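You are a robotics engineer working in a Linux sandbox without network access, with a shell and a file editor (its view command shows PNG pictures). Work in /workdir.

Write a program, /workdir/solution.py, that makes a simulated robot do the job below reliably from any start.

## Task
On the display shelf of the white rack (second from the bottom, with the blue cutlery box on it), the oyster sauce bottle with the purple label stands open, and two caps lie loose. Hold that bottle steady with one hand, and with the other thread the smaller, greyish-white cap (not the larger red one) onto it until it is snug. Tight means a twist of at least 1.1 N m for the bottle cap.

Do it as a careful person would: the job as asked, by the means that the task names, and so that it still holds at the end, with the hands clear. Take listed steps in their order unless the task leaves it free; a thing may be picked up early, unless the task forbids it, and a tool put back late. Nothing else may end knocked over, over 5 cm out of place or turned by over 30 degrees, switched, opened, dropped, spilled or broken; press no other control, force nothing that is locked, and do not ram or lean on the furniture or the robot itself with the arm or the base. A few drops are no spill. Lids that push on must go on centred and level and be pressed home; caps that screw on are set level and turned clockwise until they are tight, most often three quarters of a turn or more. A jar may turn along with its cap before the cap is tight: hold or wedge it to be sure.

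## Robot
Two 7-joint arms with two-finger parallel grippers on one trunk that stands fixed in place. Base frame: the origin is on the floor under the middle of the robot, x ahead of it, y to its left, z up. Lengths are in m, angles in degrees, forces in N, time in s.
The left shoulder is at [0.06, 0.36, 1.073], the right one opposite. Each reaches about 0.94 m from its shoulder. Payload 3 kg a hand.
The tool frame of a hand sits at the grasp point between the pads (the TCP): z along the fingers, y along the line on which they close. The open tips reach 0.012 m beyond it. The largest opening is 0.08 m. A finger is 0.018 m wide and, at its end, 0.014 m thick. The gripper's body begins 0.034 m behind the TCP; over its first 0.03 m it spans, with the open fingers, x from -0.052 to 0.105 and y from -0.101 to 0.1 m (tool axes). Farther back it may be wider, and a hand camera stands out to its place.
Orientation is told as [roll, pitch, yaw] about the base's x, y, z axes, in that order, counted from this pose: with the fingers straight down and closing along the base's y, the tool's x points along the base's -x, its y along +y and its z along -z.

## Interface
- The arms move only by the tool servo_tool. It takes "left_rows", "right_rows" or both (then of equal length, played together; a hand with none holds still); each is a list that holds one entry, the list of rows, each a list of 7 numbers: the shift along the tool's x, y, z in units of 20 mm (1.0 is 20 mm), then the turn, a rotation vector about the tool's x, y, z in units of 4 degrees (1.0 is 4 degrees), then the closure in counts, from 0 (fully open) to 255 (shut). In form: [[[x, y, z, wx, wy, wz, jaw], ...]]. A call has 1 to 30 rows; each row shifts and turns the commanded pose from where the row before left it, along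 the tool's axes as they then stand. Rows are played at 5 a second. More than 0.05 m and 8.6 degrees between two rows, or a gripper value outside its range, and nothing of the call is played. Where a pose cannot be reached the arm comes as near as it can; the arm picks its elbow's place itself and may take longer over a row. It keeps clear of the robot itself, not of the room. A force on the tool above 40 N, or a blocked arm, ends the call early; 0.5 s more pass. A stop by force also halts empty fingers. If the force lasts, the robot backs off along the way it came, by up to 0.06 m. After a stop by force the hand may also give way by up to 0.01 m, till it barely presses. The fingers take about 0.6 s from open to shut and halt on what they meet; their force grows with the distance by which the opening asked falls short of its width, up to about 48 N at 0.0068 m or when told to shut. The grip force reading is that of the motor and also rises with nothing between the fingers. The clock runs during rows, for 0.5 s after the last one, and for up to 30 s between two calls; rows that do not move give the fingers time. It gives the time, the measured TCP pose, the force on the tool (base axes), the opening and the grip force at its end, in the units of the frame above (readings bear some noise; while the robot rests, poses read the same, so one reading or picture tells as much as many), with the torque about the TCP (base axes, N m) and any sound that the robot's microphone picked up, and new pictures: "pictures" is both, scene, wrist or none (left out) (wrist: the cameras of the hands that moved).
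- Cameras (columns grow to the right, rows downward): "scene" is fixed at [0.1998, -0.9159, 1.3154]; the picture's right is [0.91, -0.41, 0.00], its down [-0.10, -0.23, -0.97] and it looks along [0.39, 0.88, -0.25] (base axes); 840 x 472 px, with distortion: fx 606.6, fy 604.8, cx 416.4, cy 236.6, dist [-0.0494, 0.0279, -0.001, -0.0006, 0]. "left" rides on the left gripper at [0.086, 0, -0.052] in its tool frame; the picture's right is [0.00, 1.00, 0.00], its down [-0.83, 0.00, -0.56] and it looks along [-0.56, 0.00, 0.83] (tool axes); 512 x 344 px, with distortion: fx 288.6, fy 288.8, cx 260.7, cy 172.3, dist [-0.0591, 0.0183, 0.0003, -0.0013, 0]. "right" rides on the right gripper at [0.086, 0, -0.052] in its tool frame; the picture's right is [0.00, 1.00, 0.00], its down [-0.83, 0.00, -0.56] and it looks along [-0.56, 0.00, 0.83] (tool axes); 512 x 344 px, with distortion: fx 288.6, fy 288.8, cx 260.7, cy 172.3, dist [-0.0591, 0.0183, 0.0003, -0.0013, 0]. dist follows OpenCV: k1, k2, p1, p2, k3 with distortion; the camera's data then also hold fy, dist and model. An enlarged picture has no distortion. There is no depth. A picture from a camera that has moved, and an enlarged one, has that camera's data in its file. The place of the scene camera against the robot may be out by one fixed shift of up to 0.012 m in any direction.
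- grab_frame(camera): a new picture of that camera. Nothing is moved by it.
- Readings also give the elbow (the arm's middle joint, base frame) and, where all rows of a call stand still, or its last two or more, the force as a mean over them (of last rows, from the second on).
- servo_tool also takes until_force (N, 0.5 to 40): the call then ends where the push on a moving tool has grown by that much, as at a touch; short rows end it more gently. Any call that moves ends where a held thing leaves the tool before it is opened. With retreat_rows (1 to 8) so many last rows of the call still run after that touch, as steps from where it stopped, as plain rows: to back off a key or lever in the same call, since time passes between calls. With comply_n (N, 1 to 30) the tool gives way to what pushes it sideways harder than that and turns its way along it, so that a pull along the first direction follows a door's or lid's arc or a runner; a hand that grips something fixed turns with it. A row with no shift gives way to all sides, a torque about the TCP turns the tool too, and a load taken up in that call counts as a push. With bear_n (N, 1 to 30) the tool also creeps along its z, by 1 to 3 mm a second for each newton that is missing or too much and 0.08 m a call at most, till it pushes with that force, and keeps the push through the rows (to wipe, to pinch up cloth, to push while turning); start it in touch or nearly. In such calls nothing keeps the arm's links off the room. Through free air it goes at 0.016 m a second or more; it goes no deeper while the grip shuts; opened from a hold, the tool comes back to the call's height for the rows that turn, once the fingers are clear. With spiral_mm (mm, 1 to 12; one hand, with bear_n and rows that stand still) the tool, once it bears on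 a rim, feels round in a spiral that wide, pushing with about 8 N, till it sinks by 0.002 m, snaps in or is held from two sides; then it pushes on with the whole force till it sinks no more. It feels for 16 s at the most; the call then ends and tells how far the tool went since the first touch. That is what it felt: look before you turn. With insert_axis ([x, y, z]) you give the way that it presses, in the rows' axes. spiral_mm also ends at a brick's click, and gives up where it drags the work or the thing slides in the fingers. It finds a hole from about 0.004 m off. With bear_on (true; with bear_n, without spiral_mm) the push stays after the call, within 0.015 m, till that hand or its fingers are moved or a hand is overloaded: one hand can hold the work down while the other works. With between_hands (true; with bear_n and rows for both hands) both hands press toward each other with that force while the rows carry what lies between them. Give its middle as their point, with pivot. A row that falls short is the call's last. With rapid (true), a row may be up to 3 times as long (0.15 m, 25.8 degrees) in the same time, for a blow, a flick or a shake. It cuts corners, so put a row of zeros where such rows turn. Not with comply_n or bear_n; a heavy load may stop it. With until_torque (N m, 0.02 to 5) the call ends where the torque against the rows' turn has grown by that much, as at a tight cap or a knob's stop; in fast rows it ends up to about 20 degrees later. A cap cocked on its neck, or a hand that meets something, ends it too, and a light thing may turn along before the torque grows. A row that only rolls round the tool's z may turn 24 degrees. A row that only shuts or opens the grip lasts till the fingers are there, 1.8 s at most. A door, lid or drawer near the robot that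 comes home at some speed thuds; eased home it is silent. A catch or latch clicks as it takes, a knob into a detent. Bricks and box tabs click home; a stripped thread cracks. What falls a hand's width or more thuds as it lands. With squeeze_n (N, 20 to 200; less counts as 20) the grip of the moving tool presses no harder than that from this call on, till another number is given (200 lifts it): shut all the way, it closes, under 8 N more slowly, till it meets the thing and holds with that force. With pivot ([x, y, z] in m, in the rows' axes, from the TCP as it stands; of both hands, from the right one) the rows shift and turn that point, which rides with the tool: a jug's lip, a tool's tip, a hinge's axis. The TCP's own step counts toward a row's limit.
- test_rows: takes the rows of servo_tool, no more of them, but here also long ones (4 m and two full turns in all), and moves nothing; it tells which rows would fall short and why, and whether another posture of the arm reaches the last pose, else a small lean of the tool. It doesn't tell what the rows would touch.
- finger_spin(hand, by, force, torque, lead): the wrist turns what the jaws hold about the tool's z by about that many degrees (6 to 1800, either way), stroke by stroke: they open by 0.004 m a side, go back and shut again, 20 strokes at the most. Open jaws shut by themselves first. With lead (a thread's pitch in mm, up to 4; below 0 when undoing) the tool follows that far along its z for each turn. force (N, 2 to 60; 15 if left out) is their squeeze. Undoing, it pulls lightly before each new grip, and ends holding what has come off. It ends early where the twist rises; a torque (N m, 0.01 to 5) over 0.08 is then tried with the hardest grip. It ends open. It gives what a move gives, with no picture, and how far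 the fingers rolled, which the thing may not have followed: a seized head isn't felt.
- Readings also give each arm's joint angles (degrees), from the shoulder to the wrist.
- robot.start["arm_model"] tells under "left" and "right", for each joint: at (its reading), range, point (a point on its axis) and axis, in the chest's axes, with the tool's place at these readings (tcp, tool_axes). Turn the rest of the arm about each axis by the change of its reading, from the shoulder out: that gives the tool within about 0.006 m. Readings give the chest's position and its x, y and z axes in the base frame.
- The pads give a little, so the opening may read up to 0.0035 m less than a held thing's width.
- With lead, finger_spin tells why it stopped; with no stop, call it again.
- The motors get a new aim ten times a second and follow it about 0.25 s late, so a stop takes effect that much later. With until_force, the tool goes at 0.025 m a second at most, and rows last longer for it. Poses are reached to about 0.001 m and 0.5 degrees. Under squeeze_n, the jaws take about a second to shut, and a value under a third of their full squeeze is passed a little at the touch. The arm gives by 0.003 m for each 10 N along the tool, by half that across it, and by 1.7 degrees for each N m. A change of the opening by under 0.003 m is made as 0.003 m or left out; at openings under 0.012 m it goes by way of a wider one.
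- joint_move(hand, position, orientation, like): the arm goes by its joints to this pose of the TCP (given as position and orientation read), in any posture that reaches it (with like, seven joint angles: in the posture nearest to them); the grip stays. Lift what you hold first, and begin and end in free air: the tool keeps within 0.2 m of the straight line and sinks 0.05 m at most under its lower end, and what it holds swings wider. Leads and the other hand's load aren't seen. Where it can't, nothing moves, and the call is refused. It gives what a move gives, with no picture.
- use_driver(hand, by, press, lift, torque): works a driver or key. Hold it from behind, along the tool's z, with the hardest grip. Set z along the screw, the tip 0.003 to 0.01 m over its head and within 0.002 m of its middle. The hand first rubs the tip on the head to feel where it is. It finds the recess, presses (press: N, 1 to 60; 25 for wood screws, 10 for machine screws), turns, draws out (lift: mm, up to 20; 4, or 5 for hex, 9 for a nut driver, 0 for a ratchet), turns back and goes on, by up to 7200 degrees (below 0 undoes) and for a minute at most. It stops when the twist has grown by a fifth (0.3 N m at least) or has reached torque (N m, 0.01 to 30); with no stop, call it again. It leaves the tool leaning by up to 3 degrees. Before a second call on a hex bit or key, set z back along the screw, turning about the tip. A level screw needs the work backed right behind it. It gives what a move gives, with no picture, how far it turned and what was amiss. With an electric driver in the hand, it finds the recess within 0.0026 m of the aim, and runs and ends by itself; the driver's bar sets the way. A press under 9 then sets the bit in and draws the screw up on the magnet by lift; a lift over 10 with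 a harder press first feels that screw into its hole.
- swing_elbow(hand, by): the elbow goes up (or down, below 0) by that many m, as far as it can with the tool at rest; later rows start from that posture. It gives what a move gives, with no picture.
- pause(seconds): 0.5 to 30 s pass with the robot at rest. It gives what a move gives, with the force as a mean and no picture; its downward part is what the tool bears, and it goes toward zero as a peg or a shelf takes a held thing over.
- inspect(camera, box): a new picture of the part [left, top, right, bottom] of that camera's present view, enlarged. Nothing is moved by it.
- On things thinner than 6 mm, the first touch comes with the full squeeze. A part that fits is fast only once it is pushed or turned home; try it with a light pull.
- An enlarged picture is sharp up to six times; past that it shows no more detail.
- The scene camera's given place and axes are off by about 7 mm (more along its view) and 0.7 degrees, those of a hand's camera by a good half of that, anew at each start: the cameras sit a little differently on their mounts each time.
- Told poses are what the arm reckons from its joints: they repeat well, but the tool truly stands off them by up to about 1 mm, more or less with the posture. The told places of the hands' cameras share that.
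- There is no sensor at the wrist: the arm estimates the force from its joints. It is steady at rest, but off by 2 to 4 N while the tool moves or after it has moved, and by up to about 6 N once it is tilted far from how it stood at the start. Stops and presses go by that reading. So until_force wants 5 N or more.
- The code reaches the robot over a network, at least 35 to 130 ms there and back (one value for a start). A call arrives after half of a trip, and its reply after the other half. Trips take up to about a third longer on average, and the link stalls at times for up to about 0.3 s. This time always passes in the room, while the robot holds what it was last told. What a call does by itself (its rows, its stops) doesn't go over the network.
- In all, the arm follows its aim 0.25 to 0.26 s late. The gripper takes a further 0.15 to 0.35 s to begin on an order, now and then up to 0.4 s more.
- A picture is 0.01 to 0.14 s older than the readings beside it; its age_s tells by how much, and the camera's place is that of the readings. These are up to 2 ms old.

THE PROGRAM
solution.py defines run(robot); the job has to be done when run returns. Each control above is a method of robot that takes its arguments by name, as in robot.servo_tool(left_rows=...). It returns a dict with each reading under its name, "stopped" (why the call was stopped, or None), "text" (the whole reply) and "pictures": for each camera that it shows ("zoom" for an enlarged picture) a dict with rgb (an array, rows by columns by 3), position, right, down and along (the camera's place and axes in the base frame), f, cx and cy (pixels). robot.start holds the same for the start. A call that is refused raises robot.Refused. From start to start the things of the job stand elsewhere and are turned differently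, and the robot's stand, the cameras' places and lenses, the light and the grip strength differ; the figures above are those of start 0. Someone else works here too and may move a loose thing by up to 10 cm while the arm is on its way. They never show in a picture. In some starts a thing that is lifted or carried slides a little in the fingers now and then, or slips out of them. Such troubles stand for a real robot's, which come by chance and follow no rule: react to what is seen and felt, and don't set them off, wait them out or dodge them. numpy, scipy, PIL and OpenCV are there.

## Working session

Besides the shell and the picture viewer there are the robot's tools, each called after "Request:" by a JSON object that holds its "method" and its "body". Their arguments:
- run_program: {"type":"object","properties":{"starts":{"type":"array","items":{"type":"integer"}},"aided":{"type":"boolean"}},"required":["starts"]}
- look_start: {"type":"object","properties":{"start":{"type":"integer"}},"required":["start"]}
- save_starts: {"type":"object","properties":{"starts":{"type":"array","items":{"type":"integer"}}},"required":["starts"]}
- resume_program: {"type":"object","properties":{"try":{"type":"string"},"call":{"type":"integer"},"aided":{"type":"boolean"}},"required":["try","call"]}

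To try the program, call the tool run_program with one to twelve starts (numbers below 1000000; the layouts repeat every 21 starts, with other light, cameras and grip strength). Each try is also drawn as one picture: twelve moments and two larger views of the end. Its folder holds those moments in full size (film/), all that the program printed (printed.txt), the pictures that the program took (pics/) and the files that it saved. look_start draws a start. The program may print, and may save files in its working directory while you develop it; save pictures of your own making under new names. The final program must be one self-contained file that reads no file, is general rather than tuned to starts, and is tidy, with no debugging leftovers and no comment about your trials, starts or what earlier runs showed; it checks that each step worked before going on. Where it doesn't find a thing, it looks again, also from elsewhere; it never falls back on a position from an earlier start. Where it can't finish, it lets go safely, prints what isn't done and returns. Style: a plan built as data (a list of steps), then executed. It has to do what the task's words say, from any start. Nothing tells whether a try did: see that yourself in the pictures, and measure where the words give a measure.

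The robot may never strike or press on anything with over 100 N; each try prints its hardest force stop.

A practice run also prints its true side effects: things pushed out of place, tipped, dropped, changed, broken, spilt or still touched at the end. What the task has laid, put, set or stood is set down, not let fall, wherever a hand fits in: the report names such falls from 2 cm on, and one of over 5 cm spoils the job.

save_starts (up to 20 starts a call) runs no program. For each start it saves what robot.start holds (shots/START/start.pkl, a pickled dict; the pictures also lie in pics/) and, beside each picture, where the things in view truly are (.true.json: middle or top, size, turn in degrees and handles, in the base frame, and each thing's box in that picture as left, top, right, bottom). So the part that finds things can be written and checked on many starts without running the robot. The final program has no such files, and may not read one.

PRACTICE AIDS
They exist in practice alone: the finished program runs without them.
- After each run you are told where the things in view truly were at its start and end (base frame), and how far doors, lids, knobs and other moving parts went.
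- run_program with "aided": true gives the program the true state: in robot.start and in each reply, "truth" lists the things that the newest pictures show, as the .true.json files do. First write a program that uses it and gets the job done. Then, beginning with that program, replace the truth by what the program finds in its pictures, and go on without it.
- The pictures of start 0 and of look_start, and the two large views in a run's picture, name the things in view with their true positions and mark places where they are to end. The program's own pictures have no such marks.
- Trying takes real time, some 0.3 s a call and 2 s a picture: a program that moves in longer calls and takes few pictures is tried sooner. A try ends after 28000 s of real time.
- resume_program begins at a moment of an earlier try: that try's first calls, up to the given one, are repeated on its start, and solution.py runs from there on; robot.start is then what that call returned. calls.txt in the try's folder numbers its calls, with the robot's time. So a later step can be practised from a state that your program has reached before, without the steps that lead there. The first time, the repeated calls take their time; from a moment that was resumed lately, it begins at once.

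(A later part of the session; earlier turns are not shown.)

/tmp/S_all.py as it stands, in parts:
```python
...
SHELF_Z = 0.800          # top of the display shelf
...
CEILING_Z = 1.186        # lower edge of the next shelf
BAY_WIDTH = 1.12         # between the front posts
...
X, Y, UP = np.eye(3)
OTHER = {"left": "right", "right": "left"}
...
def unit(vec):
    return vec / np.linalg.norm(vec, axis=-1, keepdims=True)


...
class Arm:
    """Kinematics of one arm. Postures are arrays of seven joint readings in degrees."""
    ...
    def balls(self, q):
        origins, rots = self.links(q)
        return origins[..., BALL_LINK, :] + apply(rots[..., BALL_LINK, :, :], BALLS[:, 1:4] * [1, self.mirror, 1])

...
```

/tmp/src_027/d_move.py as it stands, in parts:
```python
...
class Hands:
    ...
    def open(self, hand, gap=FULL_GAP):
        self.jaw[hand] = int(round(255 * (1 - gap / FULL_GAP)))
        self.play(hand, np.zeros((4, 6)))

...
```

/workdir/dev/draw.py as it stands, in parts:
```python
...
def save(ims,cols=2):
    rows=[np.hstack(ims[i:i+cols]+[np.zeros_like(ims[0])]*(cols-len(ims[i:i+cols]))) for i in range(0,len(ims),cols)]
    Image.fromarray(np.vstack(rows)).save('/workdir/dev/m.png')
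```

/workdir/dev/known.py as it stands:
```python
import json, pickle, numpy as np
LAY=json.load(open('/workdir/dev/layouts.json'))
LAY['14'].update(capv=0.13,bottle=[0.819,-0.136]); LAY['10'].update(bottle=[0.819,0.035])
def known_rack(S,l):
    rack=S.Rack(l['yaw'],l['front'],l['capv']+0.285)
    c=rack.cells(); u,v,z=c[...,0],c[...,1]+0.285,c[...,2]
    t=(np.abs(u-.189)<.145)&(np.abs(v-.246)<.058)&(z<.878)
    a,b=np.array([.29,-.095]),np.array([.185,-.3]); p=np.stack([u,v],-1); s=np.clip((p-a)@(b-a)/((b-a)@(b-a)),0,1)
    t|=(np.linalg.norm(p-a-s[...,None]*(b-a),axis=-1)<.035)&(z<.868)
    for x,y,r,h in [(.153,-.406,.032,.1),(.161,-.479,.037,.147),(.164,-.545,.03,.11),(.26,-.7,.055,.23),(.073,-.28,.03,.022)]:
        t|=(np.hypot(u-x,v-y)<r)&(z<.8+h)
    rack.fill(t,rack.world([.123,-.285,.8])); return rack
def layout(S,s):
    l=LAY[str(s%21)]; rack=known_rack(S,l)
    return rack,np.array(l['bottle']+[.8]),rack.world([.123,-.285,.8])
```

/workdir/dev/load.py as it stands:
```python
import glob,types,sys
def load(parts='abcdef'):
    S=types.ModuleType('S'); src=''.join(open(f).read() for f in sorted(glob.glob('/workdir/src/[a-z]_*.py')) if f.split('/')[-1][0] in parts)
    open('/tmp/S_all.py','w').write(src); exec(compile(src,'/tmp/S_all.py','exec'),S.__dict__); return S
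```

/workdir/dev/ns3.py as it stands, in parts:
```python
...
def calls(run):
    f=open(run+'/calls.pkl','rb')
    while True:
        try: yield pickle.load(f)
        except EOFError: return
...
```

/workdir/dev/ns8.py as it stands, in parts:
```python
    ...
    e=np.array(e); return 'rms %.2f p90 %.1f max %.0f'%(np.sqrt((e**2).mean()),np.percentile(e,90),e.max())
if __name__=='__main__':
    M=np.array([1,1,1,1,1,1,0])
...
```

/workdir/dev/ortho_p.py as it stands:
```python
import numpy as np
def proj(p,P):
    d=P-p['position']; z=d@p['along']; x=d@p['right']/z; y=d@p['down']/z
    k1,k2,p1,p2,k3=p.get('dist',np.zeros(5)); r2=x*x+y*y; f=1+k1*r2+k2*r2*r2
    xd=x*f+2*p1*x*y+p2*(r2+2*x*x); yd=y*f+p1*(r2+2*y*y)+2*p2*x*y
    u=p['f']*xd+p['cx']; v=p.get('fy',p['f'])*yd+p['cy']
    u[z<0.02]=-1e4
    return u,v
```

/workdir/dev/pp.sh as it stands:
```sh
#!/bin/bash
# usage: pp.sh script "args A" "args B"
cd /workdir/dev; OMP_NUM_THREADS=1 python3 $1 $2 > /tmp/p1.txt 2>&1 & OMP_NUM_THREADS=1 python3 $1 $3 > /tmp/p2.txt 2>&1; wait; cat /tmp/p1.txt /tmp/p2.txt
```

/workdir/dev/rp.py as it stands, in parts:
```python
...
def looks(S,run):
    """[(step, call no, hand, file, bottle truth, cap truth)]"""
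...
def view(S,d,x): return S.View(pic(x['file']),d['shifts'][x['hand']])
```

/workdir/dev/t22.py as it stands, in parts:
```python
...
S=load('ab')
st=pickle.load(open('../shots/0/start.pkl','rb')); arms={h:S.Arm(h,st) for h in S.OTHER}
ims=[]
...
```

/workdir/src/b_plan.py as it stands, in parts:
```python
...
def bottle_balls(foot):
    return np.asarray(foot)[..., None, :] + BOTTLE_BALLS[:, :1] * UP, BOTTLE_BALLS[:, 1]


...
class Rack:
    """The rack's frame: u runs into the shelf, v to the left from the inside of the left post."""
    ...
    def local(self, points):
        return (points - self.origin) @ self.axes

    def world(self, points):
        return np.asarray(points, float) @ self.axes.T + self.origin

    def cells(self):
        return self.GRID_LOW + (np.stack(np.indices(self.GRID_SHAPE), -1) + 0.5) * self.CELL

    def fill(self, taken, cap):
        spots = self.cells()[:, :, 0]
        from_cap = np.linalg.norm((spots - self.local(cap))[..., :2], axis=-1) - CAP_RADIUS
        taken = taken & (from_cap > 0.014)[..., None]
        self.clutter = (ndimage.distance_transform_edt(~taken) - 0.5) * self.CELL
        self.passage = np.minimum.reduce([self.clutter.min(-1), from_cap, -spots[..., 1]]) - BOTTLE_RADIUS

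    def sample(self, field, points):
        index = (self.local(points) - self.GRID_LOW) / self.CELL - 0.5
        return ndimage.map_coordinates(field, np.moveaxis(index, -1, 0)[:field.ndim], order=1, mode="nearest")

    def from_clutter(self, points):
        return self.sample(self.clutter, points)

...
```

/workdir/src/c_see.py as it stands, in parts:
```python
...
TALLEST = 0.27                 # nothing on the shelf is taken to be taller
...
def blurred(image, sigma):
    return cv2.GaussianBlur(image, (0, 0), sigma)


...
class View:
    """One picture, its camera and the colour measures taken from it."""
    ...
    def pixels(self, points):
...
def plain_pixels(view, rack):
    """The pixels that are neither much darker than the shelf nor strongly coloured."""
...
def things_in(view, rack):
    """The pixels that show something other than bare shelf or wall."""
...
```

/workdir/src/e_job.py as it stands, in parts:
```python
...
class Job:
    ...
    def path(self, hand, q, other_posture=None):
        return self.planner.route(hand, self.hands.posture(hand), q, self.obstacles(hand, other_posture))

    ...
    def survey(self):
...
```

View /workdir/runs/029_start81/film.png

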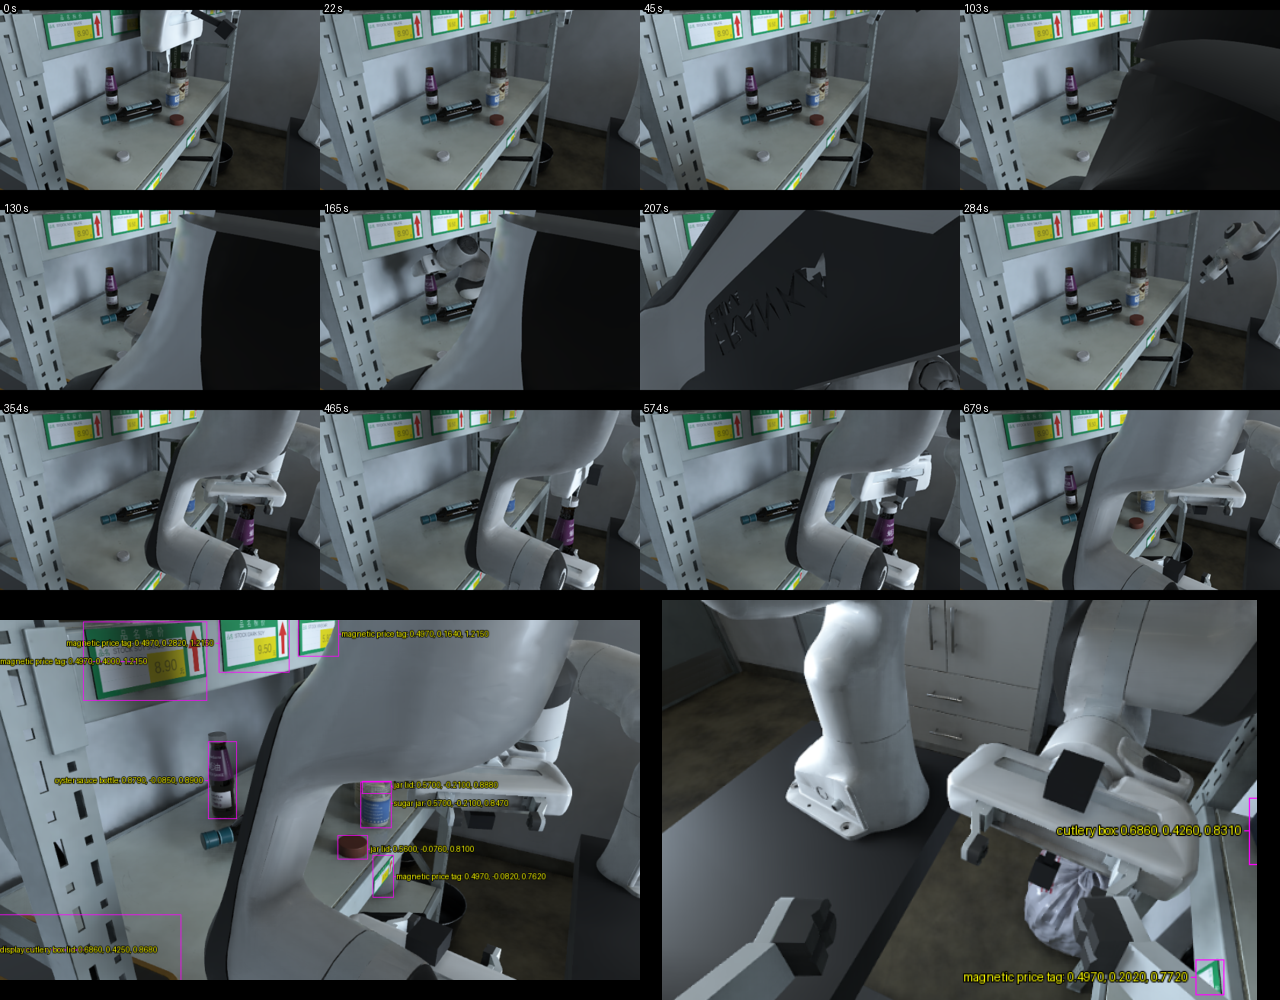

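```bash
cd /workdir; sed -n 217,264p runs/029_start81/log.txt | grep -v grab_ | sed 's/ *\([][]\) */\1/g; s/  */ /g; s/Tz [^ ]* //; s/gap [^ ]* //; s/ c (.*//' | cut -c1-150; cat dev/draw.py | head -50; cat dev/cmpq.py
```

```text
 team right 0.68[0.3 0.1 0.84]carry 0.68 dip 10 legs 8 entry 0.79 hold 0.77
 cpu 21.9
== reach for the bottle
186 t309 servo r[0.3499 0.0726 1.0061]g0 F[2.9 -4.7 5.8]q7 96 sc 1.07 b ([0.873, -0.079, 0.89], -180.0, 0)
187 t310 servo r[0.399 0.0478 1.0022]g0 F[3.5 -4.7 3.4]q7 96 sc 1.06 b ([0.873, -0.079, 0.89], -180.0, 0)
188 t311 servo r[0.4472 0.0227 0.9991]g0 F[1.3 -4.2 4.7]q7 96 sc 1.11 b ([0.873, -0.079, 0.89], -180.0, 0)
189 t313 servo r[0.4963 -0.0012 0.9942]g0 F[2.4 -5.1 5.5]q7 95 sc 1.06 b ([0.873, -0.079, 0.89], -180.0, 0)
190 t314 servo r[0.5447 -0.0262 0.9906]g0 F[2.9 -5.2 4.7]q7 95 sc 0.98 b ([0.873, -0.079, 0.89], -180.0, 0)
191 t315 servo r[0.5937 -0.0505 0.9866]g0 F[1.4 -5.1 4.4]q7 95 sc 1.00 b ([0.873, -0.079, 0.89], -180.0, 0)
 find_bottle None
193 t317 servo r[0.6426 -0.0755 0.983]g0 F[2.2 -6. 3.3]q7 94 sc 0.92 b ([0.873, -0.079, 0.89], -180.0, 0)
 find_bottle None
195 t318 servo r[0.6912 -0.0993 0.9787]g0 F[2.6 -8.1 3.7]q7 94 sc 0.86 b ([0.873, -0.079, 0.89], -180.0, 0)
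 find_bottle[0.8728 -0.078 0.8]
197 t319 servo r[0.74 -0.1259 0.9745]g0 F[2.7 -5.4 3.8]q7 94 sc 0.83 b ([0.873, -0.079, 0.89], -180.0, 0)
 find_bottle[0.8723 -0.078 0.8]
199 t321 servo r[0.7892 -0.1487 0.97]g0 F[2.2 -5.1 3.6]q7 94 sc 0.72 b ([0.873, -0.079, 0.89], -180.0, 0)
 find_bottle[0.872 -0.0774 0.8]
201 t322 servo r[0.8246 -0.1157 0.9698]g0 F[1.3 -6.3 3.2]q7 94 sc 0.68 b ([0.873, -0.079, 0.89], -180.0, 0)
 find_bottle[0.8716 -0.0783 0.8]
203 t324 servo r[0.8407 -0.1071 0.971]g0 F[2.5 -6.3 3.7]q7 94 sc 0.67 b ([0.873, -0.079, 0.89], -180.0, 0)
204 t325 servo r[0.8692 -0.0805 0.9704]g0 F[1.8 -6.1 3.1]q7 95 sc 0.72 b ([0.873, -0.079, 0.89], -180.0, 0)
 foot[0.8716 -0.0783 0.8]
 cpu 0.5
== bring the bottle out
205 t328 servo r{'squeeze_n': 200}[0.869 -0.0805 0.9705]g42 F[2.8 -6.1 4.1]q7 95 sc 0.72 b ([0.872, -0.078, 0.891], -180.0, 1)
206 t329 servo r[0.8702 -0.0809 0.9846]g42 F[1.6 -6.1 -2.7]q7 95 sc 0.84 b ([0.873, -0.078, 0.905], -180.0, 1)
207 t330 servo r[0.8368 -0.111 0.9855]g42 F[4.6 -6.9 0.1]q7 94 sc 0.81 b ([0.84, -0.107, 0.906], -180.0, 1)
208 t333 servo r[0.7314 -0.2312 0.9854]g43 F[3.2 -3.7 2.3]q7 91 sc 0.69 b ([0.734, -0.228, 0.906], 179.0, 1)
209 t334 servo r[0.6714 -0.2076 0.9863]g42 F[7. -4.9 5.]q7 89 sc 0.73 b ([0.674, -0.204, 0.906], -170.0, 1)
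210 t336 servo r[0.5389 -0.1319 0.9858]g42 F[3.7 -6.3 0.6]q7 91 sc 1.00 b ([0.54, -0.128, 0.906], -150.0, 1)
211 t339 servo r[0.4022 -0.1658 0.9857]g43 F[3.8 -4.4 0.3]q7 83 sc 1.27 b ([0.402, -0.163, 0.901], -113.0, 1)
212 t342 servo r[0.3008 0.0969 1.0106]g42 F[4.4 -6.7 -0.3]q7 89 sc 1.23 b ([0.302, 0.099, 0.926], -116.0, 2)
 cpu 0.2
== hold the bottle steady
213 t345 servo l[0.3002 0.1028 0.8997]g0 F[-1.6 1.1 -1.3]q7 -175 sc 0.72 b ([0.301, 0.099, 0.927], -116.0, 1)
214 t347 servo l{'squeeze_n': 200}[0.3004 0.1031 0.8996]g42 F[1.2 0.5 -0.7]q7 -175 sc 0.72 b ([0.3, 0.1, 0.927], -116.0, 1)
215 t349 servo r[0.3 0.0969 1.0116]g42 F[1.8 -5.2 3.7]q7 90 sc 1.22 b ([0.3, 0.1, 0.927], -116.0, 1)
216 t350 servo r[0.3 0.0969 1.0115]g0 F[3.1 -5.3 4.5]q7 89 sc 1.21 b ([0.299, 0.1, 0.927], -116.0, 1)
217 t352 servo r[0.3 0.0969 1.0115]g0 F[3.1 -5.4 4.4]q7 89 sc 1.21 b ([0.299, 0.1, 0.927], -116.0, 1)
218 t354 servo r[0.3001 0.0969 1.0115]g0 F[3.2 -5.4 4.4]q7 89 sc 1.21 b ([0.299, 0.1, 0.927], -116.0, 1)
 cpu 0.0
import numpy as np, cv2
from PIL import Image
def draw(S,view,mouths,k=2,gain=1.5,ups=None):
    im=cv2.resize(np.clip(view.rgb*gain,0,255).astype('u1'),None,fx=k,fy=k,interpolation=cv2.INTER_CUBIC)
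    for i,(m,col) in enumerate(zip(mouths,[(0,255,0),(255,0,0),(0,255,255)])):
        for _,pts,_,_ in S.outlines(view,np.array(m),S.UP if ups is None else ups[i],False):
            for p in view.pixels(pts):
                if np.isfinite(p).all(): cv2.circle(im,tuple(((p+.5)*k-.5).round().astype(int).tolist()),1,col,-1)
    return im
def save(ims,cols=2):
    rows=[np.hstack(ims[i:i+cols]+[np.zeros_like(ims[0])]*(cols-len(ims[i:i+cols]))) for i in range(0,len(ims),cols)]
    Image.fromarray(np.vstack(rows)).save('/workdir/dev/m.png')
import sys,pickle,numpy as np,types
from ns3 import calls,S,arms
np.set_printoptions(suppress=True,linewidth=220,precision=0)
run='../runs/'+sys.argv[1]; a0,a1=int(sys.argv[2]),int(sys.argv[3])
for n,c,a,b,af,stp in calls(run):
    if a0<=n<=a1 and c!='grab_frame':
        h=a.get('hand') or ('left' if 'left_rows' in a else 'right'); q=af[h][0]
        print(n,c[:5],h[0],q,'ease %.2f'%arms[h].ease(q),(stp or '')[:50])
if len(sys.argv)>4:
    T=pickle.load(open(run+'/team%s.pkl'%sys.argv[4],'rb'))
    print('entry'); print(T.carry.entry.trail[::-1][::4],T.carry.entry.trail[0]); print('carry',T.carry.trail[0],T.carry.trail[-1],T.carry.score,T.carry.entry.score)
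```

```bash
cd /workdir; ls runs/029_start81 runs/029_start81/pics | head -30; ls runs/029_start81/pics | wc -l; cat dev/sv.py dev/rp.py; sed -n 126,200p runs/029_start81/log.txt | grep "grab_\|rack\|find_" | cut -c1-70
```

```text
runs/029_start81:
calls.pkl
calls.txt
film
film.png
log.txt
pics
printed.txt
solution.py
survey1.pkl
survey2.pkl
team1.pkl
team2.pkl
watchdog.txt

runs/029_start81/pics:
000_left.json
000_left.png
000_right.json
000_right.png
000_scene.json
000_scene.png
005_left.json
005_left.png
007_left.json
007_left.png
009_left.json
009_left.png
018_left.json
018_left.png
114
import glob,pickle,numpy as np,sys
from load import load; from known import *
np.set_printoptions(suppress=True,linewidth=200,precision=1)
def survey(S,s):
    d=pickle.load(open(sorted(glob.glob(f'/workdir/runs/*_start{s}/survey.pkl'))[-1],'rb'))
    d['views']=[S.View(x['picture'],d['shifts'][x['hand']]) for x in d['shots']]
    d['first']=[S.View(d['start']['pictures'][h],d['shifts'][h]) for h in S.OTHER]
    l=LAY[str(s%21)]
    if s%21==10: l['capv']=-.02
    d['l']=l; d['true']=layout(S,s); return d
import glob,pickle,re,os,numpy as np
from load import load
from ov import pic
from draw import *
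np.set_printoptions(suppress=True,linewidth=200,precision=1)
def looks(S,run):
    """[(step, call no, hand, file, bottle truth, cap truth)]"""
    run=glob.glob('/workdir/runs/'+run)[0]
    d=pickle.load(open(sorted(glob.glob(run+'/survey*.pkl'))[0],'rb')) if glob.glob(run+'/survey*.pkl') else None
    files=[f for f in sorted(glob.glob(run+'/pics/*.png')) if not os.path.basename(f).startswith('000')]
    out=[]; k=0; step=''; n=0
    for l in open(run+'/log.txt'):
        if l.startswith('=='): step=l[3:].strip(); n+=1
        if ' grab_ ' in l:
            b=re.search(r' b (\(.*?\)|None) c (\(.*?\)|None)',l)
            out.append(dict(step=step,n=n,call=int(l.split()[0]),hand=files[k].split('_')[-1][:-4],file=files[k],b=eval(b[1]),c=eval(b[2]))); k+=1
    return d,out
def view(S,d,x): return S.View(pic(x['file']),d['shifts'][x['hand']])
107 t169 grab_ r [ 0.7743 -0.051   0.9718] gap 0.0797/0.0800 g0 F [ 0.
119 t190 grab_ l [0.3895 0.23   1.2003] gap 0.0800/0.0797 g0 F [-0.6  
121 t192 grab_ l [0.3902 0.3201 1.2002] gap 0.0800/0.0797 g0 F [ 0.8 -
124 t194 grab_ l [0.3903 0.4899 1.1996] gap 0.0800/0.0797 g0 F [ 0.7 -
128 t199 grab_ l [0.3495 0.6497 0.93  ] gap 0.0800/0.0797 g0 F [-0.4 -
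133 t205 grab_ l [0.3895 0.4802 0.9298] gap 0.0800/0.0797 g0 F [0.4 0.
146 t222 grab_ r [ 0.3896 -0.0096  1.2001] gap 0.0797/0.0800 g0 F [ 0.
148 t224 grab_ r [ 0.3895 -0.1796  1.2001] gap 0.0797/0.0800 g0 F [ 2.
151 t227 grab_ r [ 0.3897 -0.3504  1.1997] gap 0.0797/0.0800 g0 F [ 1.
158 t236 grab_ r [ 0.39   -0.5097  0.9306] gap 0.0797/0.0800 g0 F [ 2.
165 t246 grab_ r [ 0.3896 -0.0901  0.9298] gap 0.0797/0.0800 g0 F [ 0.
170 t252 grab_ r [ 0.3899 -0.3991  0.9303] gap 0.0797/0.0800 g0 F [ 2.
   find_bottle [ 0.8638 -0.0788  0.8   ]
   find_cap [0.6122 0.1787 0.8   ]
   rack 0.25 [0.492 0.465 0.   ] foot [ 0.8638 -0.0788  0.8   ] cap [0
```

```bash
cd /workdir/dev; cat > t23.py <<'E'
import sys,pickle,numpy as np,cv2
from rp import *
S=load('abc')
run=sys.argv[1]; d,L=looks(S,run)
ims=[]
for f in sorted(glob.glob('/workdir/runs/'+run+'/survey*.pkl')):
    d=pickle.load(open(f,'rb')); rack=S.Rack(d['yaw'],0,0); rack.origin=d['origin']
    t=np.unpackbits(d['taken'])[:np.prod(rack.GRID_SHAPE)].reshape(rack.GRID_SHAPE)
    h=t.sum(-1)[::-1,::-1]
    ims.append(cv2.resize(cv2.applyColorMap((h*9).astype('u1'),cv2.COLORMAP_TURBO),None,fx=4.57,fy=4.57,interpolation=0)[:274,:512])
ims=[np.pad(i,((0,344-i.shape[0]),(0,512-i.shape[1]),(0,0)))[...,::-1] for i in ims]
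n=sorted({x['n'] for x in L if x['step'].startswith('find the bottle')})[int(sys.argv[2])]
for x in L:
    if x['n']==n:
        v=view(S,d,x); th=S.things_in(v,rack); im=np.clip(v.rgb*1.4,0,255).astype('u1')
        im[cv2.morphologyEx(th,cv2.MORPH_GRADIENT,np.ones((2,2)))>0]=(255,255,0); ims.append(im)
ims=[cv2.resize(i,None,fx=.75,fy=.75) for i in ims]
save(ims,4)
E
python3 t23.py 029_start81 1
```

```text
(no output)
```

View /workdir/dev/m.png

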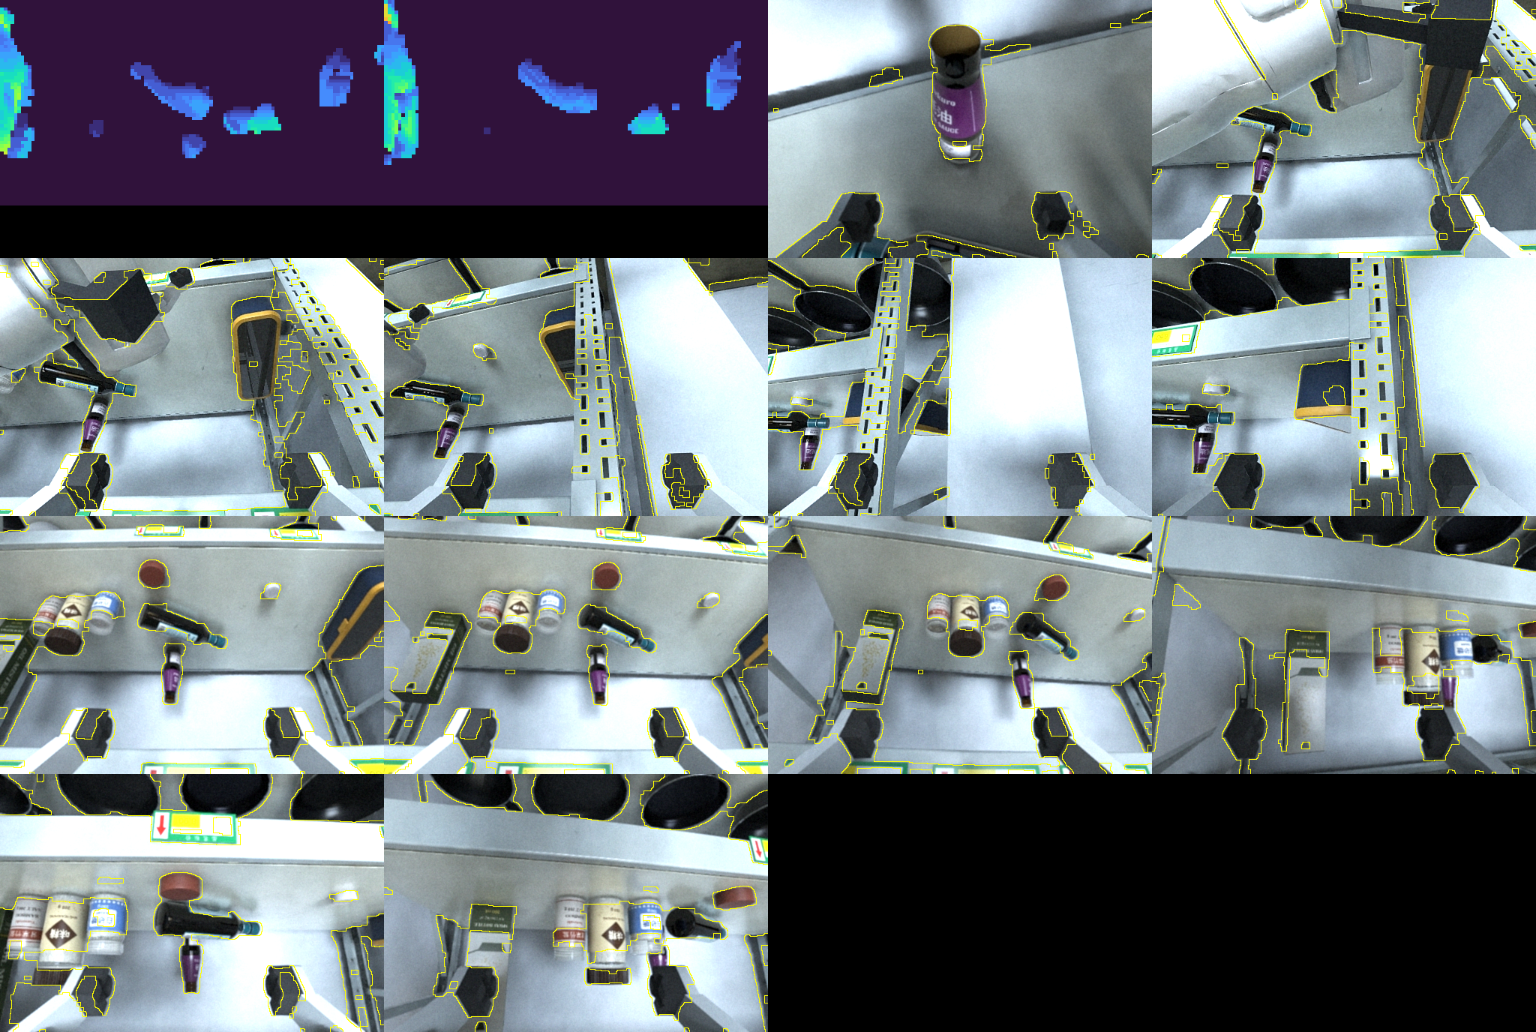

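```bash
cd /workdir/dev; cat ov.py | head -12; cat > mkds.py <<'E'
import glob,pickle,os,re,numpy as np
from rp import *; from known import *
from ns3 import calls
S=load('abc'); D=[]
for run in sorted(glob.glob('/workdir/runs/0[12]*_start*')):
    name=os.path.basename(run); s=int(name.split('start')[1])
    if not os.path.exists(run+'/log.txt') or not glob.glob(run+'/survey[0-9].pkl'): continue
    try: d,L=looks(S,name)
    except Exception as e: print(name,'skip',e); continue
    try: C={c[0]:c for c in calls(run+'/')}
    except Exception: C={}
    ns=sorted({x['n'] for x in L if x['step'].startswith('find the bottle')})
    for k,n in enumerate(ns):
        f=run+'/survey%d.pkl'%(k+1)
        if not os.path.exists(f): continue
        d=pickle.load(open(f,'rb')); X=[x for x in L if x['n']==n]
        if name=='029_start81' and k==1: X=X[1:]
        D.append(dict(name=name+'.%d'%k,s=s,d={k:v for k,v in d.items() if k!='truth'},shots=[dict(file=x['file'],hand=x['hand'],other=C[x['call']][4][S.OTHER[x['hand']]][0] if x['call'] in C else None) for x in X]))
print(len(D),[(x['name'],len(x['shots']),x['shots'][0]['other'] is not None) for x in D][::3])
pickle.dump(D,open('/tmp/ds.pkl','wb'))
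E
python3 mkds.py; python3 - <<'E'
import json,glob,numpy as np
seen={}
for f in sorted(glob.glob('/workdir/shots/*/pics/*.true.json'))[:12]:
    t=json.load(open(f)); t=t if isinstance(t,list) else t.get('things',t)
    for x in t:
        c=x.get('centre') or x.get('middle') or x.get('top')
        if c and .79<c[2]<1.1 and x['name'] not in seen: seen[x['name']]=1; print(x['name'],c,x.get('size'),x.get('yaw'))
E
```

```text
import sys; sys.path.insert(0,'/workdir/dev')
from load import load; import pickle, numpy as np, cv2, json
from PIL import Image
from ortho_p import proj
def pic(path):
    p={k:(np.array(v) if isinstance(v,list) else v) for k,v in json.load(open(path[:-4]+'.json')).items()}; p['rgb']=np.array(Image.open(path).convert('RGB')); return p
def ov(S,arms,p,qs,k=1):
    im=np.clip(p['rgb']*1.2,0,255).astype('u1').copy(); im=cv2.resize(im,None,fx=k,fy=k)
    for h,q in qs.items():
        c=arms[h].balls(np.array(q)); u,v=proj(p,c); d=(c-p['position'])@p['along']
        for ui,vi,di,r,l in zip(u,v,d,S.BALL_RADIUS,S.BALL_LINK):
            if di>.12: cv2.circle(im,(int(k*ui),int(k*vi)),int(k*p['f']*r/di),[(255,255,255),(255,0,0),(0,255,0),(0,0,255),(255,255,0),(255,0,255),(0,255,255)][l],1)
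41 [('019_start5.0', 10, False), ('020_start44.2', 9, False), ('020_start47.0', 10, False), ('025_start50.0', 12, False), ('025_start50.3', 12, False), ('025_start50.6', 12, False), ('025_start52.0', 12, False), ('025_start55.0', 11, False), ('027_start51.0', 11, True), ('027_start57.1', 11, True), ('027_start60.0', 12, True), ('029_start51.0', 11, True), ('029_start57.1', 10, True), ('029_start81.0', 11, True)]
oyster sauce bottle [0.799, 0.056, 0.89] [0.056, 0.054, 0.181] 28.0
jar lid [0.62, -0.25, 0.81] [0.056, 0.056, 0.021] -90.0
display cutlery box lid [0.886, 0.225, 0.868] None None
```

```bash
cd /workdir/dev; python3 - <<'E'
import json,glob,numpy as np,pickle
from load import load; from known import *
S=load('ab'); seen={}
def add(s,t):
    rack=known_rack_fast(s)
    for x in t or []:
        c=x.get('centre')
        if c and .79<c[2]<1.1 and x['name'] not in('oyster sauce bottle','bottle cap'):
            l=rack.local(np.array(c)); seen.setdefault((x['name'],round(c[2],2)),[]).append((l[0],l[1],x.get('size'),x.get('yaw') is not None and x['yaw']-rack.yaw))
def known_rack_fast(s):
    l=LAY[str(s%21)]; return S.Rack(l['yaw'],l['front'],l['capv']+.285)
for f in glob.glob('/workdir/shots/*/pics/*.true.json'):
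    t=json.load(open(f)); add(int(f.split('/')[3]),t if isinstance(t,list) else t.get('things',t))
for f in glob.glob('/workdir/runs/0[12]*/survey*.pkl'):
    d=pickle.load(open(f,'rb'))
    if 'truth' in d: add(int(f.split('start')[1].split('/')[0]),d['truth'])
for k,v in seen.items():
    a=np.array([x[:2] for x in v]); print(k,len(v),np.median(a,0).round(3),(a.max(0)-a.min(0)).round(3),v[0][2],v[0][3])
E
```

```text
('jar lid', 0.81) 62 [ 0.073 -0.565] [0.    0.051] [0.056, 0.056, 0.021] -90.0
('display cutlery box lid', 0.87) 46 [ 0.189 -0.04 ] [0.   0.05] None False
('jar lid', 0.93) 42 [ 0.161 -0.764] [0.   0.05] [0.07, 0.07, 0.025] -104.0
('jar lid', 0.89) 47 [ 0.153 -0.691] [0.   0.05] [0.058, 0.058, 0.017] -92.0
('msg seasoning jar', 0.87) 41 [ 0.161 -0.764] [0. 0.] [0.067, 0.067, 0.142] -104.0
('sugar jar', 0.85) 44 [ 0.153 -0.691] [0.   0.05] [0.06, 0.06, 0.094] -92.0
('bamboo salt jar', 0.85) 37 [ 0.164 -0.83 ] [0.    0.001] [0.054, 0.054, 0.108] -104.0
('cutlery box', 0.83) 34 [ 0.189 -0.039] [0.    0.051] [0.092, 0.28, 0.062] -86.0
('light soy sauce bottle', 0.83) 24 [ 0.236 -0.499] [0.    0.051] [0.064, 0.064, 0.243] 150.0
('spray bottle box', 0.92) 10 [ 0.256 -0.98 ] [0.    0.001] [0.076, 0.064, 0.233] -97.0
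('display carton flap', 1.03) 4 [ 0.256 -0.98 ] [0.    0.001] None False
```

```bash
cd /workdir/dev; sed -i "s/^def known_rack/LAY['10']['capv']=-.02\ndef known_rack/" known.py; cat > tclut.py <<'E'
import sys,pickle,numpy as np,cv2,time
from load import load; from known import *; from ov import pic; from draw import save
from scipy import ndimage
np.set_printoptions(suppress=True,linewidth=200,precision=0)
S=load('abc'); D=pickle.load(open('/tmp/ds.pkl','rb'))
st=pickle.load(open('../shots/0/start.pkl','rb')); arms={h:S.Arm(h,st) for h in S.OTHER}
CYL={'sugar':(.153,-.691,.03,.097),'msg':(.161,-.764,.034,.144),'bamboo':(.164,-.83,.027,.108),'lid':(.073,-.565,.028,.021),'carton':(.256,-.98,.036,.233)}
a=np.linspace(0,2*np.pi,16,endpoint=False); ring=np.stack([np.cos(a),np.sin(a),0*a],-1)
OBJ={k:np.concatenate([[u,v,.8+z]+r*ring for z in (.005,h)]) for k,(u,v,r,h) in CYL.items()}
ax=np.array([np.cos(np.radians(60.)),np.sin(np.radians(60.)),0]); sd=np.array([-ax[1],ax[0],0]); c=np.array([.236,-.499,.831])
OBJ['lying']=np.concatenate([[c+t*ax+s*r*sd for t,r in((-.12,.032),(-.05,.032),(0.02,.032),(.12,.014)) for s in(1,-1)],[c+t*ax+r*S.UP for t,r in((-.12,.032),(0,.032),(.12,.014))]])
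OBJ['box']=np.array([[.189+u,-.039-.046+0.07*u*-1,z] for z in(.805,.87) for u in np.linspace(-.13,.13,5)])
def views_of(x):
    V=[]
    for s in x['shots']:
        kw={}
        v=S.View(pic(s['file']),x['d']['shifts'][s['hand']])
        if s['other'] is not None and hasattr(v,'hide'): v.hide(arms[S.OTHER[s['hand']]].balls(s['other']),S.BALL_RADIUS)
        V.append(v)
    return V
def rack_of(x):
    d=x['d']; rack=S.Rack(d['yaw'],0,0); rack.origin=d['origin']; return rack
def rate(x,taken):
    rack=rack_of(x); l=LAY[str(x['s']%21)]; true=S.Rack(l['yaw'],l['front'],l['capv']+.285)
    rack.fill(taken,true.world([.123,-.285,.8])); out=[]
    for k,p in OBJ.items():
        w=true.world(p); n=len(p)//2 if k!='lying' else 8
        flat=ndimage.distance_transform_edt(~taken.any(-1))*.01-.005
        out+=[rack.sample(flat,w[:n]).max(),rack.from_clutter(w[n:]).max()]
    cols=true.local(rack.world(rack.cells()[:,:,0]))[taken.any(-1)][:,:2]
    allp=np.concatenate([p[:,:2] for p in OBJ.values()]+[[[.123,-.285]]]+[[[u,-.02] for u in np.arange(.05,.35,.03)]]+[[(c+t*ax)[:2] for t in np.linspace(-.12,.12,9)]])
    ph=(np.linalg.norm(cols[:,None]-allp,axis=-1).min(-1)>.045).sum()
    return np.array(out)*1000,ph
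def main(fn,show=None,sel=slice(None)):
    R=[];P=[];ims=[]
    for x in D[sel]:
        t=fn(views_of(x),rack_of(x),x['d']['foot']); r,p=rate(x,t); R.append(r); P.append(p)
        im=cv2.resize(cv2.applyColorMap((t.sum(-1)[:9:-1,::-1]*9).astype('u1'),cv2.COLORMAP_TURBO),None,fx=3,fy=3,interpolation=0)[...,::-1].copy()
        cv2.putText(im,x['name'],(60,12),0,.4,(255,255,255)); ims.append(im)
    R=np.array(R); print(' '.join('%-10s'%k for k in OBJ))
    for q in (50,90,100): print(' '.join('%3.0f/%-6.0f'%tuple(v) for v in np.percentile(R,q,0).reshape(-1,2)),'p%d'%q,'phantom',np.percentile(P,q))
    if show: save(ims[:show],4)
    return R,P
if __name__=='__main__': main(S.find_clutter,28,slice(None,None,int(sys.argv[1]) if sys.argv[1:] else 1))
E
python3 - <<'E'
import pickle
D=pickle.load(open('/tmp/ds.pkl','rb')); D=[x for x in D if not (x['name'].startswith('025_start50') and x['name'][-1]>'1')]; pickle.dump(D,open('/tmp/ds.pkl','wb')); print(len(D))
E
time python3 tclut.py
```

```text
35
sugar      msg        bamboo     lid        carton     lying      box       
  1/50       7/75      26/54       0/5       -5/60       5/14      16/21     p50 phantom 98.0
  6/56      15/79      47/58       3/6        2/187     19/20      18/28     p90 phantom 212.6
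 52/65      17/82      50/59     120/120      5/189     23/33      23/35     p100 phantom 263.0
real	0m46.406s
user	0m44.795s
sys	0m1.378s
```

View /workdir/dev/m.png

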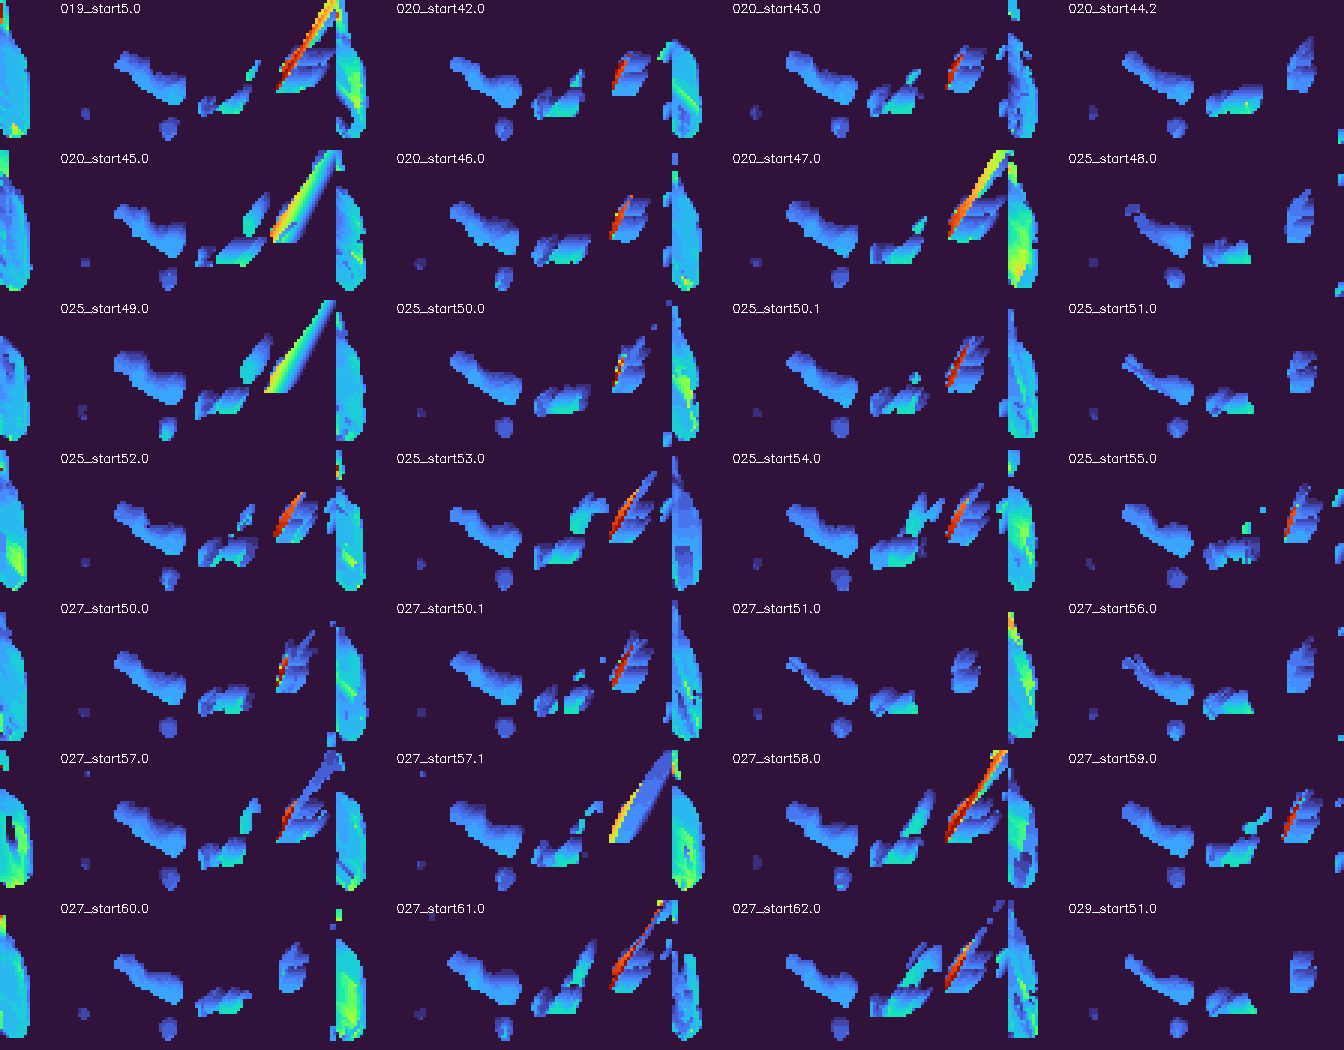

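```bash
cd /workdir/dev; cat > t24.py <<'E'
from tclut import *
ims=[]
for i in map(int,sys.argv[1:]):
    x=D[i]; rack=rack_of(x); l=LAY[str(x['s']%21)]; true=S.Rack(l['yaw'],l['front'],l['capv']+.285)
    V=views_of(x); c=true.world([.16,-.76,.86])
    V=[v for v in V if np.isfinite(v.pixels(c)).all() and (np.abs(v.pixels(c)-[256,172])<[190,150]).all()]
    for v in (V[0],V[-1]):
        p=v.pixels(c).astype(int); x0=np.clip(p[0]-130,0,512-260); y0=np.clip(p[1]-80,0,344-160); sl=np.s_[y0:y0+160,x0:x0+260]
        g=np.hypot(*np.gradient(S.blurred(v.light,1.0)))
        th=S.things_in(v,rack); im=np.clip(v.rgb*200/np.percentile(v.rgb[sl],90),0,255).astype('u1'); im2=im.copy(); im2[th>0]=(im2[th>0]*.5+[127,0,0])
        ims+=[cv2.resize(k[sl],None,fx=1.6,fy=1.6) for k in (im,cv2.applyColorMap(np.clip(g/.06*255,0,255).astype('u1'),cv2.COLORMAP_TURBO)[...,::-1],im2)]
save(ims,3)
E
python3 t24.py 7 19
```

```text
(no output)
```

View /workdir/dev/m.png

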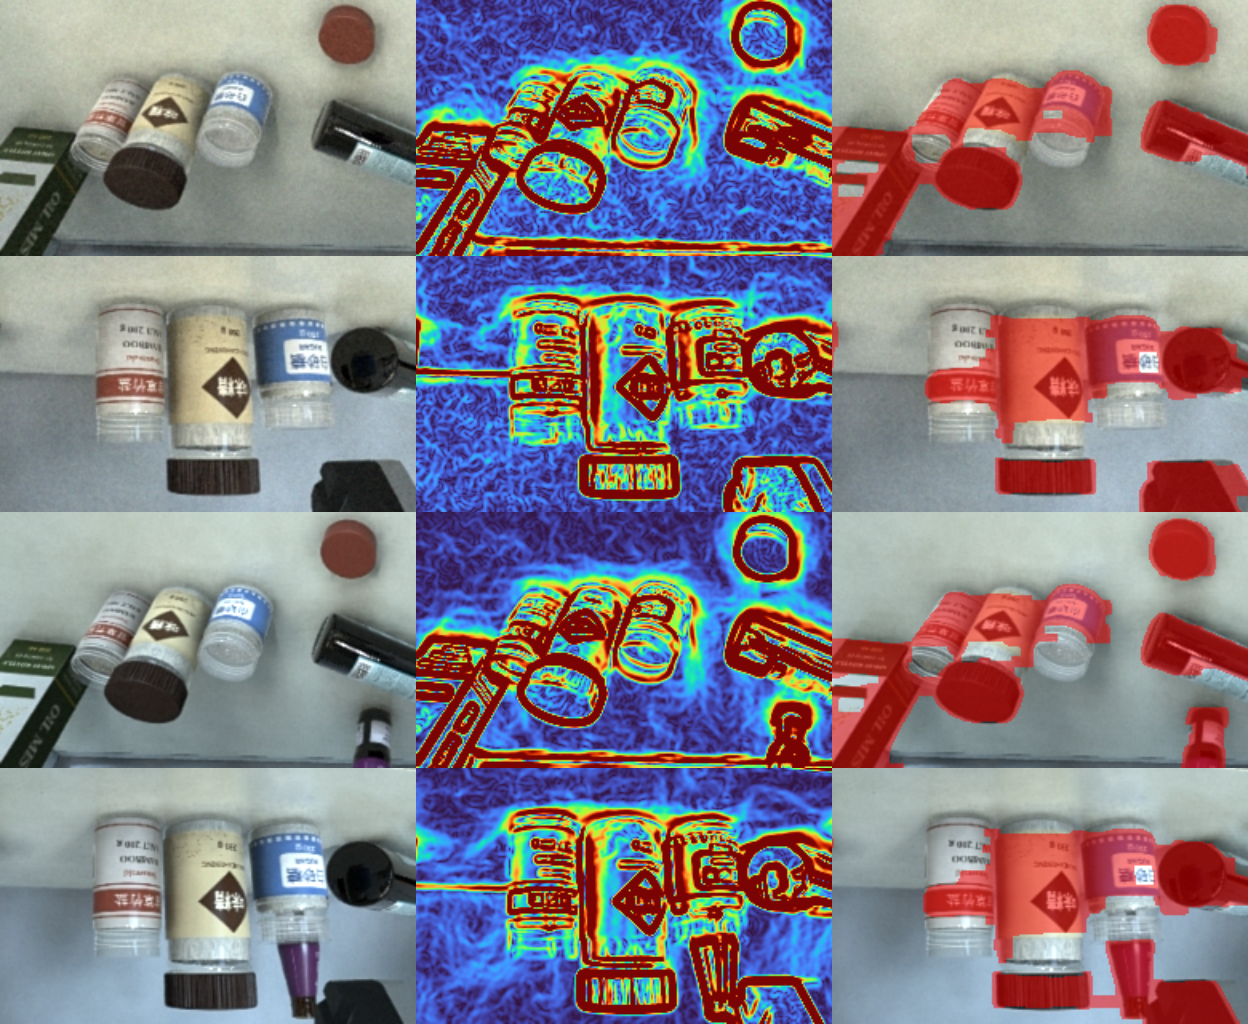

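```bash
cd /workdir/dev; cat > t25.py <<'E'
from tclut import *
import tclut
from functools import partial
globals().update({k:v for k,v in vars(S).items() if not k.startswith('__') and k not in('S',)})
def things(view,rack,thr=.02,close=11,opn=7,er=3):
    fine=view.light-blurred(view.light,3.0)
    g=np.hypot(*np.gradient(blurred(fine,0.7)))
    edged=g>max(thr,4*np.median(g))
    th=(edged|~plain_pixels(view,rack)).astype(np.uint8)
    th=cv2.morphologyEx(cv2.morphologyEx(th,cv2.MORPH_CLOSE,np.ones((close,close))),cv2.MORPH_OPEN,np.ones((opn,opn)))
    return cv2.erode(th,np.ones((er,er)))
def clutter(views,rack,foot,gap=4,**kw):
    cells = rack.cells(); points = rack.world(cells)
    seen, filled, other = np.zeros((3,) + rack.GRID_SHAPE)
    for view in views:
        eye = rack.local(view.place)
        entry = eye + (cells - eye) * (eye[0] / (eye[0] - cells[..., :1]))
        through_bay = (entry[..., 1] < -0.01) & (entry[..., 1] > 0.01 - BAY_WIDTH) & (entry[..., 2] < CEILING_Z - 0.01)
        thing = np.where(through_bay, view.sample(things(view, rack,**kw).astype(np.float32), points), np.nan)
        rays = unit(points - view.place)
        for centre, radius in zip(*bottle_balls(foot)):
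            thing[(np.linalg.norm(np.cross(centre - view.place, rays), axis=-1) < radius + 0.016) & (thing > 0)] = 2
        seen, filled, other = seen + (thing >= 0), filled + (thing > 0.7), other + (np.abs(thing - 1) < 0.3)
    taken = (other > 0) & (seen - filled <= (seen >= 5)) & (cells[..., 0] > 0.01) & (cells[..., 2] < SHELF_Z + TALLEST)
    taken &= np.linalg.norm((points - foot)[..., :2], axis=-1) > 0.04
    standing = ndimage.binary_opening(taken[:, :, :4].any(-1), np.ones((2, 2)))
    for level in range(rack.GRID_SHAPE[2]): taken[:,:,level]=taken[:,:,level:level+gap].any(-1)
    return np.logical_and.accumulate(taken, -1) & standing[..., None]
if __name__=='__main__':
    for a in sys.argv[1:]:
        print(a); main(partial(clutter,**eval('dict(%s)'%a)),28 if a==sys.argv[-1] else None,slice(None,None,2))
E
./pp.sh t25.py "thr=.015,er=1 thr=.015,close=15,gap=8" "thr=.02,gap=8,er=5 thr=.02"
```

```text
thr=.015,er=1
sugar      msg        bamboo     lid        carton     lying      box       
  0/27      -5/1        1/15       0/2       -5/45      -3/3       15/18     p50 phantom 564.0
  5/35      -5/6        8/24       3/3       -5/96       2/4       21/23     p90 phantom 747.8000000000001
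 11/54      -5/14      12/32     110/110      5/99      14/8       23/29     p100 phantom 897.0
thr=.015,close=15,gap=8
sugar      msg        bamboo     lid        carton     lying      box       
  3/27      -5/-3       2/13       3/4       -5/35      -2/3       18/19     p50 phantom 501.0
  8/31      -5/2        7/21       5/6       -5/85       5/6       23/26     p90 phantom 713.5
 15/55      -5/4       12/33     120/120      5/99      17/12      26/27     p100 phantom 835.0
thr=.02,gap=8,er=5
sugar      msg        bamboo     lid        carton     lying      box       
  5/30      -5/-0       5/20       4/5       -5/44       1/4       21/23     p50 phantom 334.5
 12/39      -5/3       13/29       6/8       -4/85       6/10      28/39     p90 phantom 455.20000000000005
 17/56      -3/5       18/39     120/120      5/99      17/12      33/46     p100 phantom 594.0
thr=.02
sugar      msg        bamboo     lid        carton     lying      box       
  3/29      -5/2        4/18       3/4       -5/46      -1/3       18/21     p50 phantom 443.5
  8/38      -5/8        9/28       5/6       -5/97       5/6       24/27     p90 phantom 602.2
 17/61      -3/15      13/33     120/120      5/107     17/12      26/35     p100 phantom 778.0
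```

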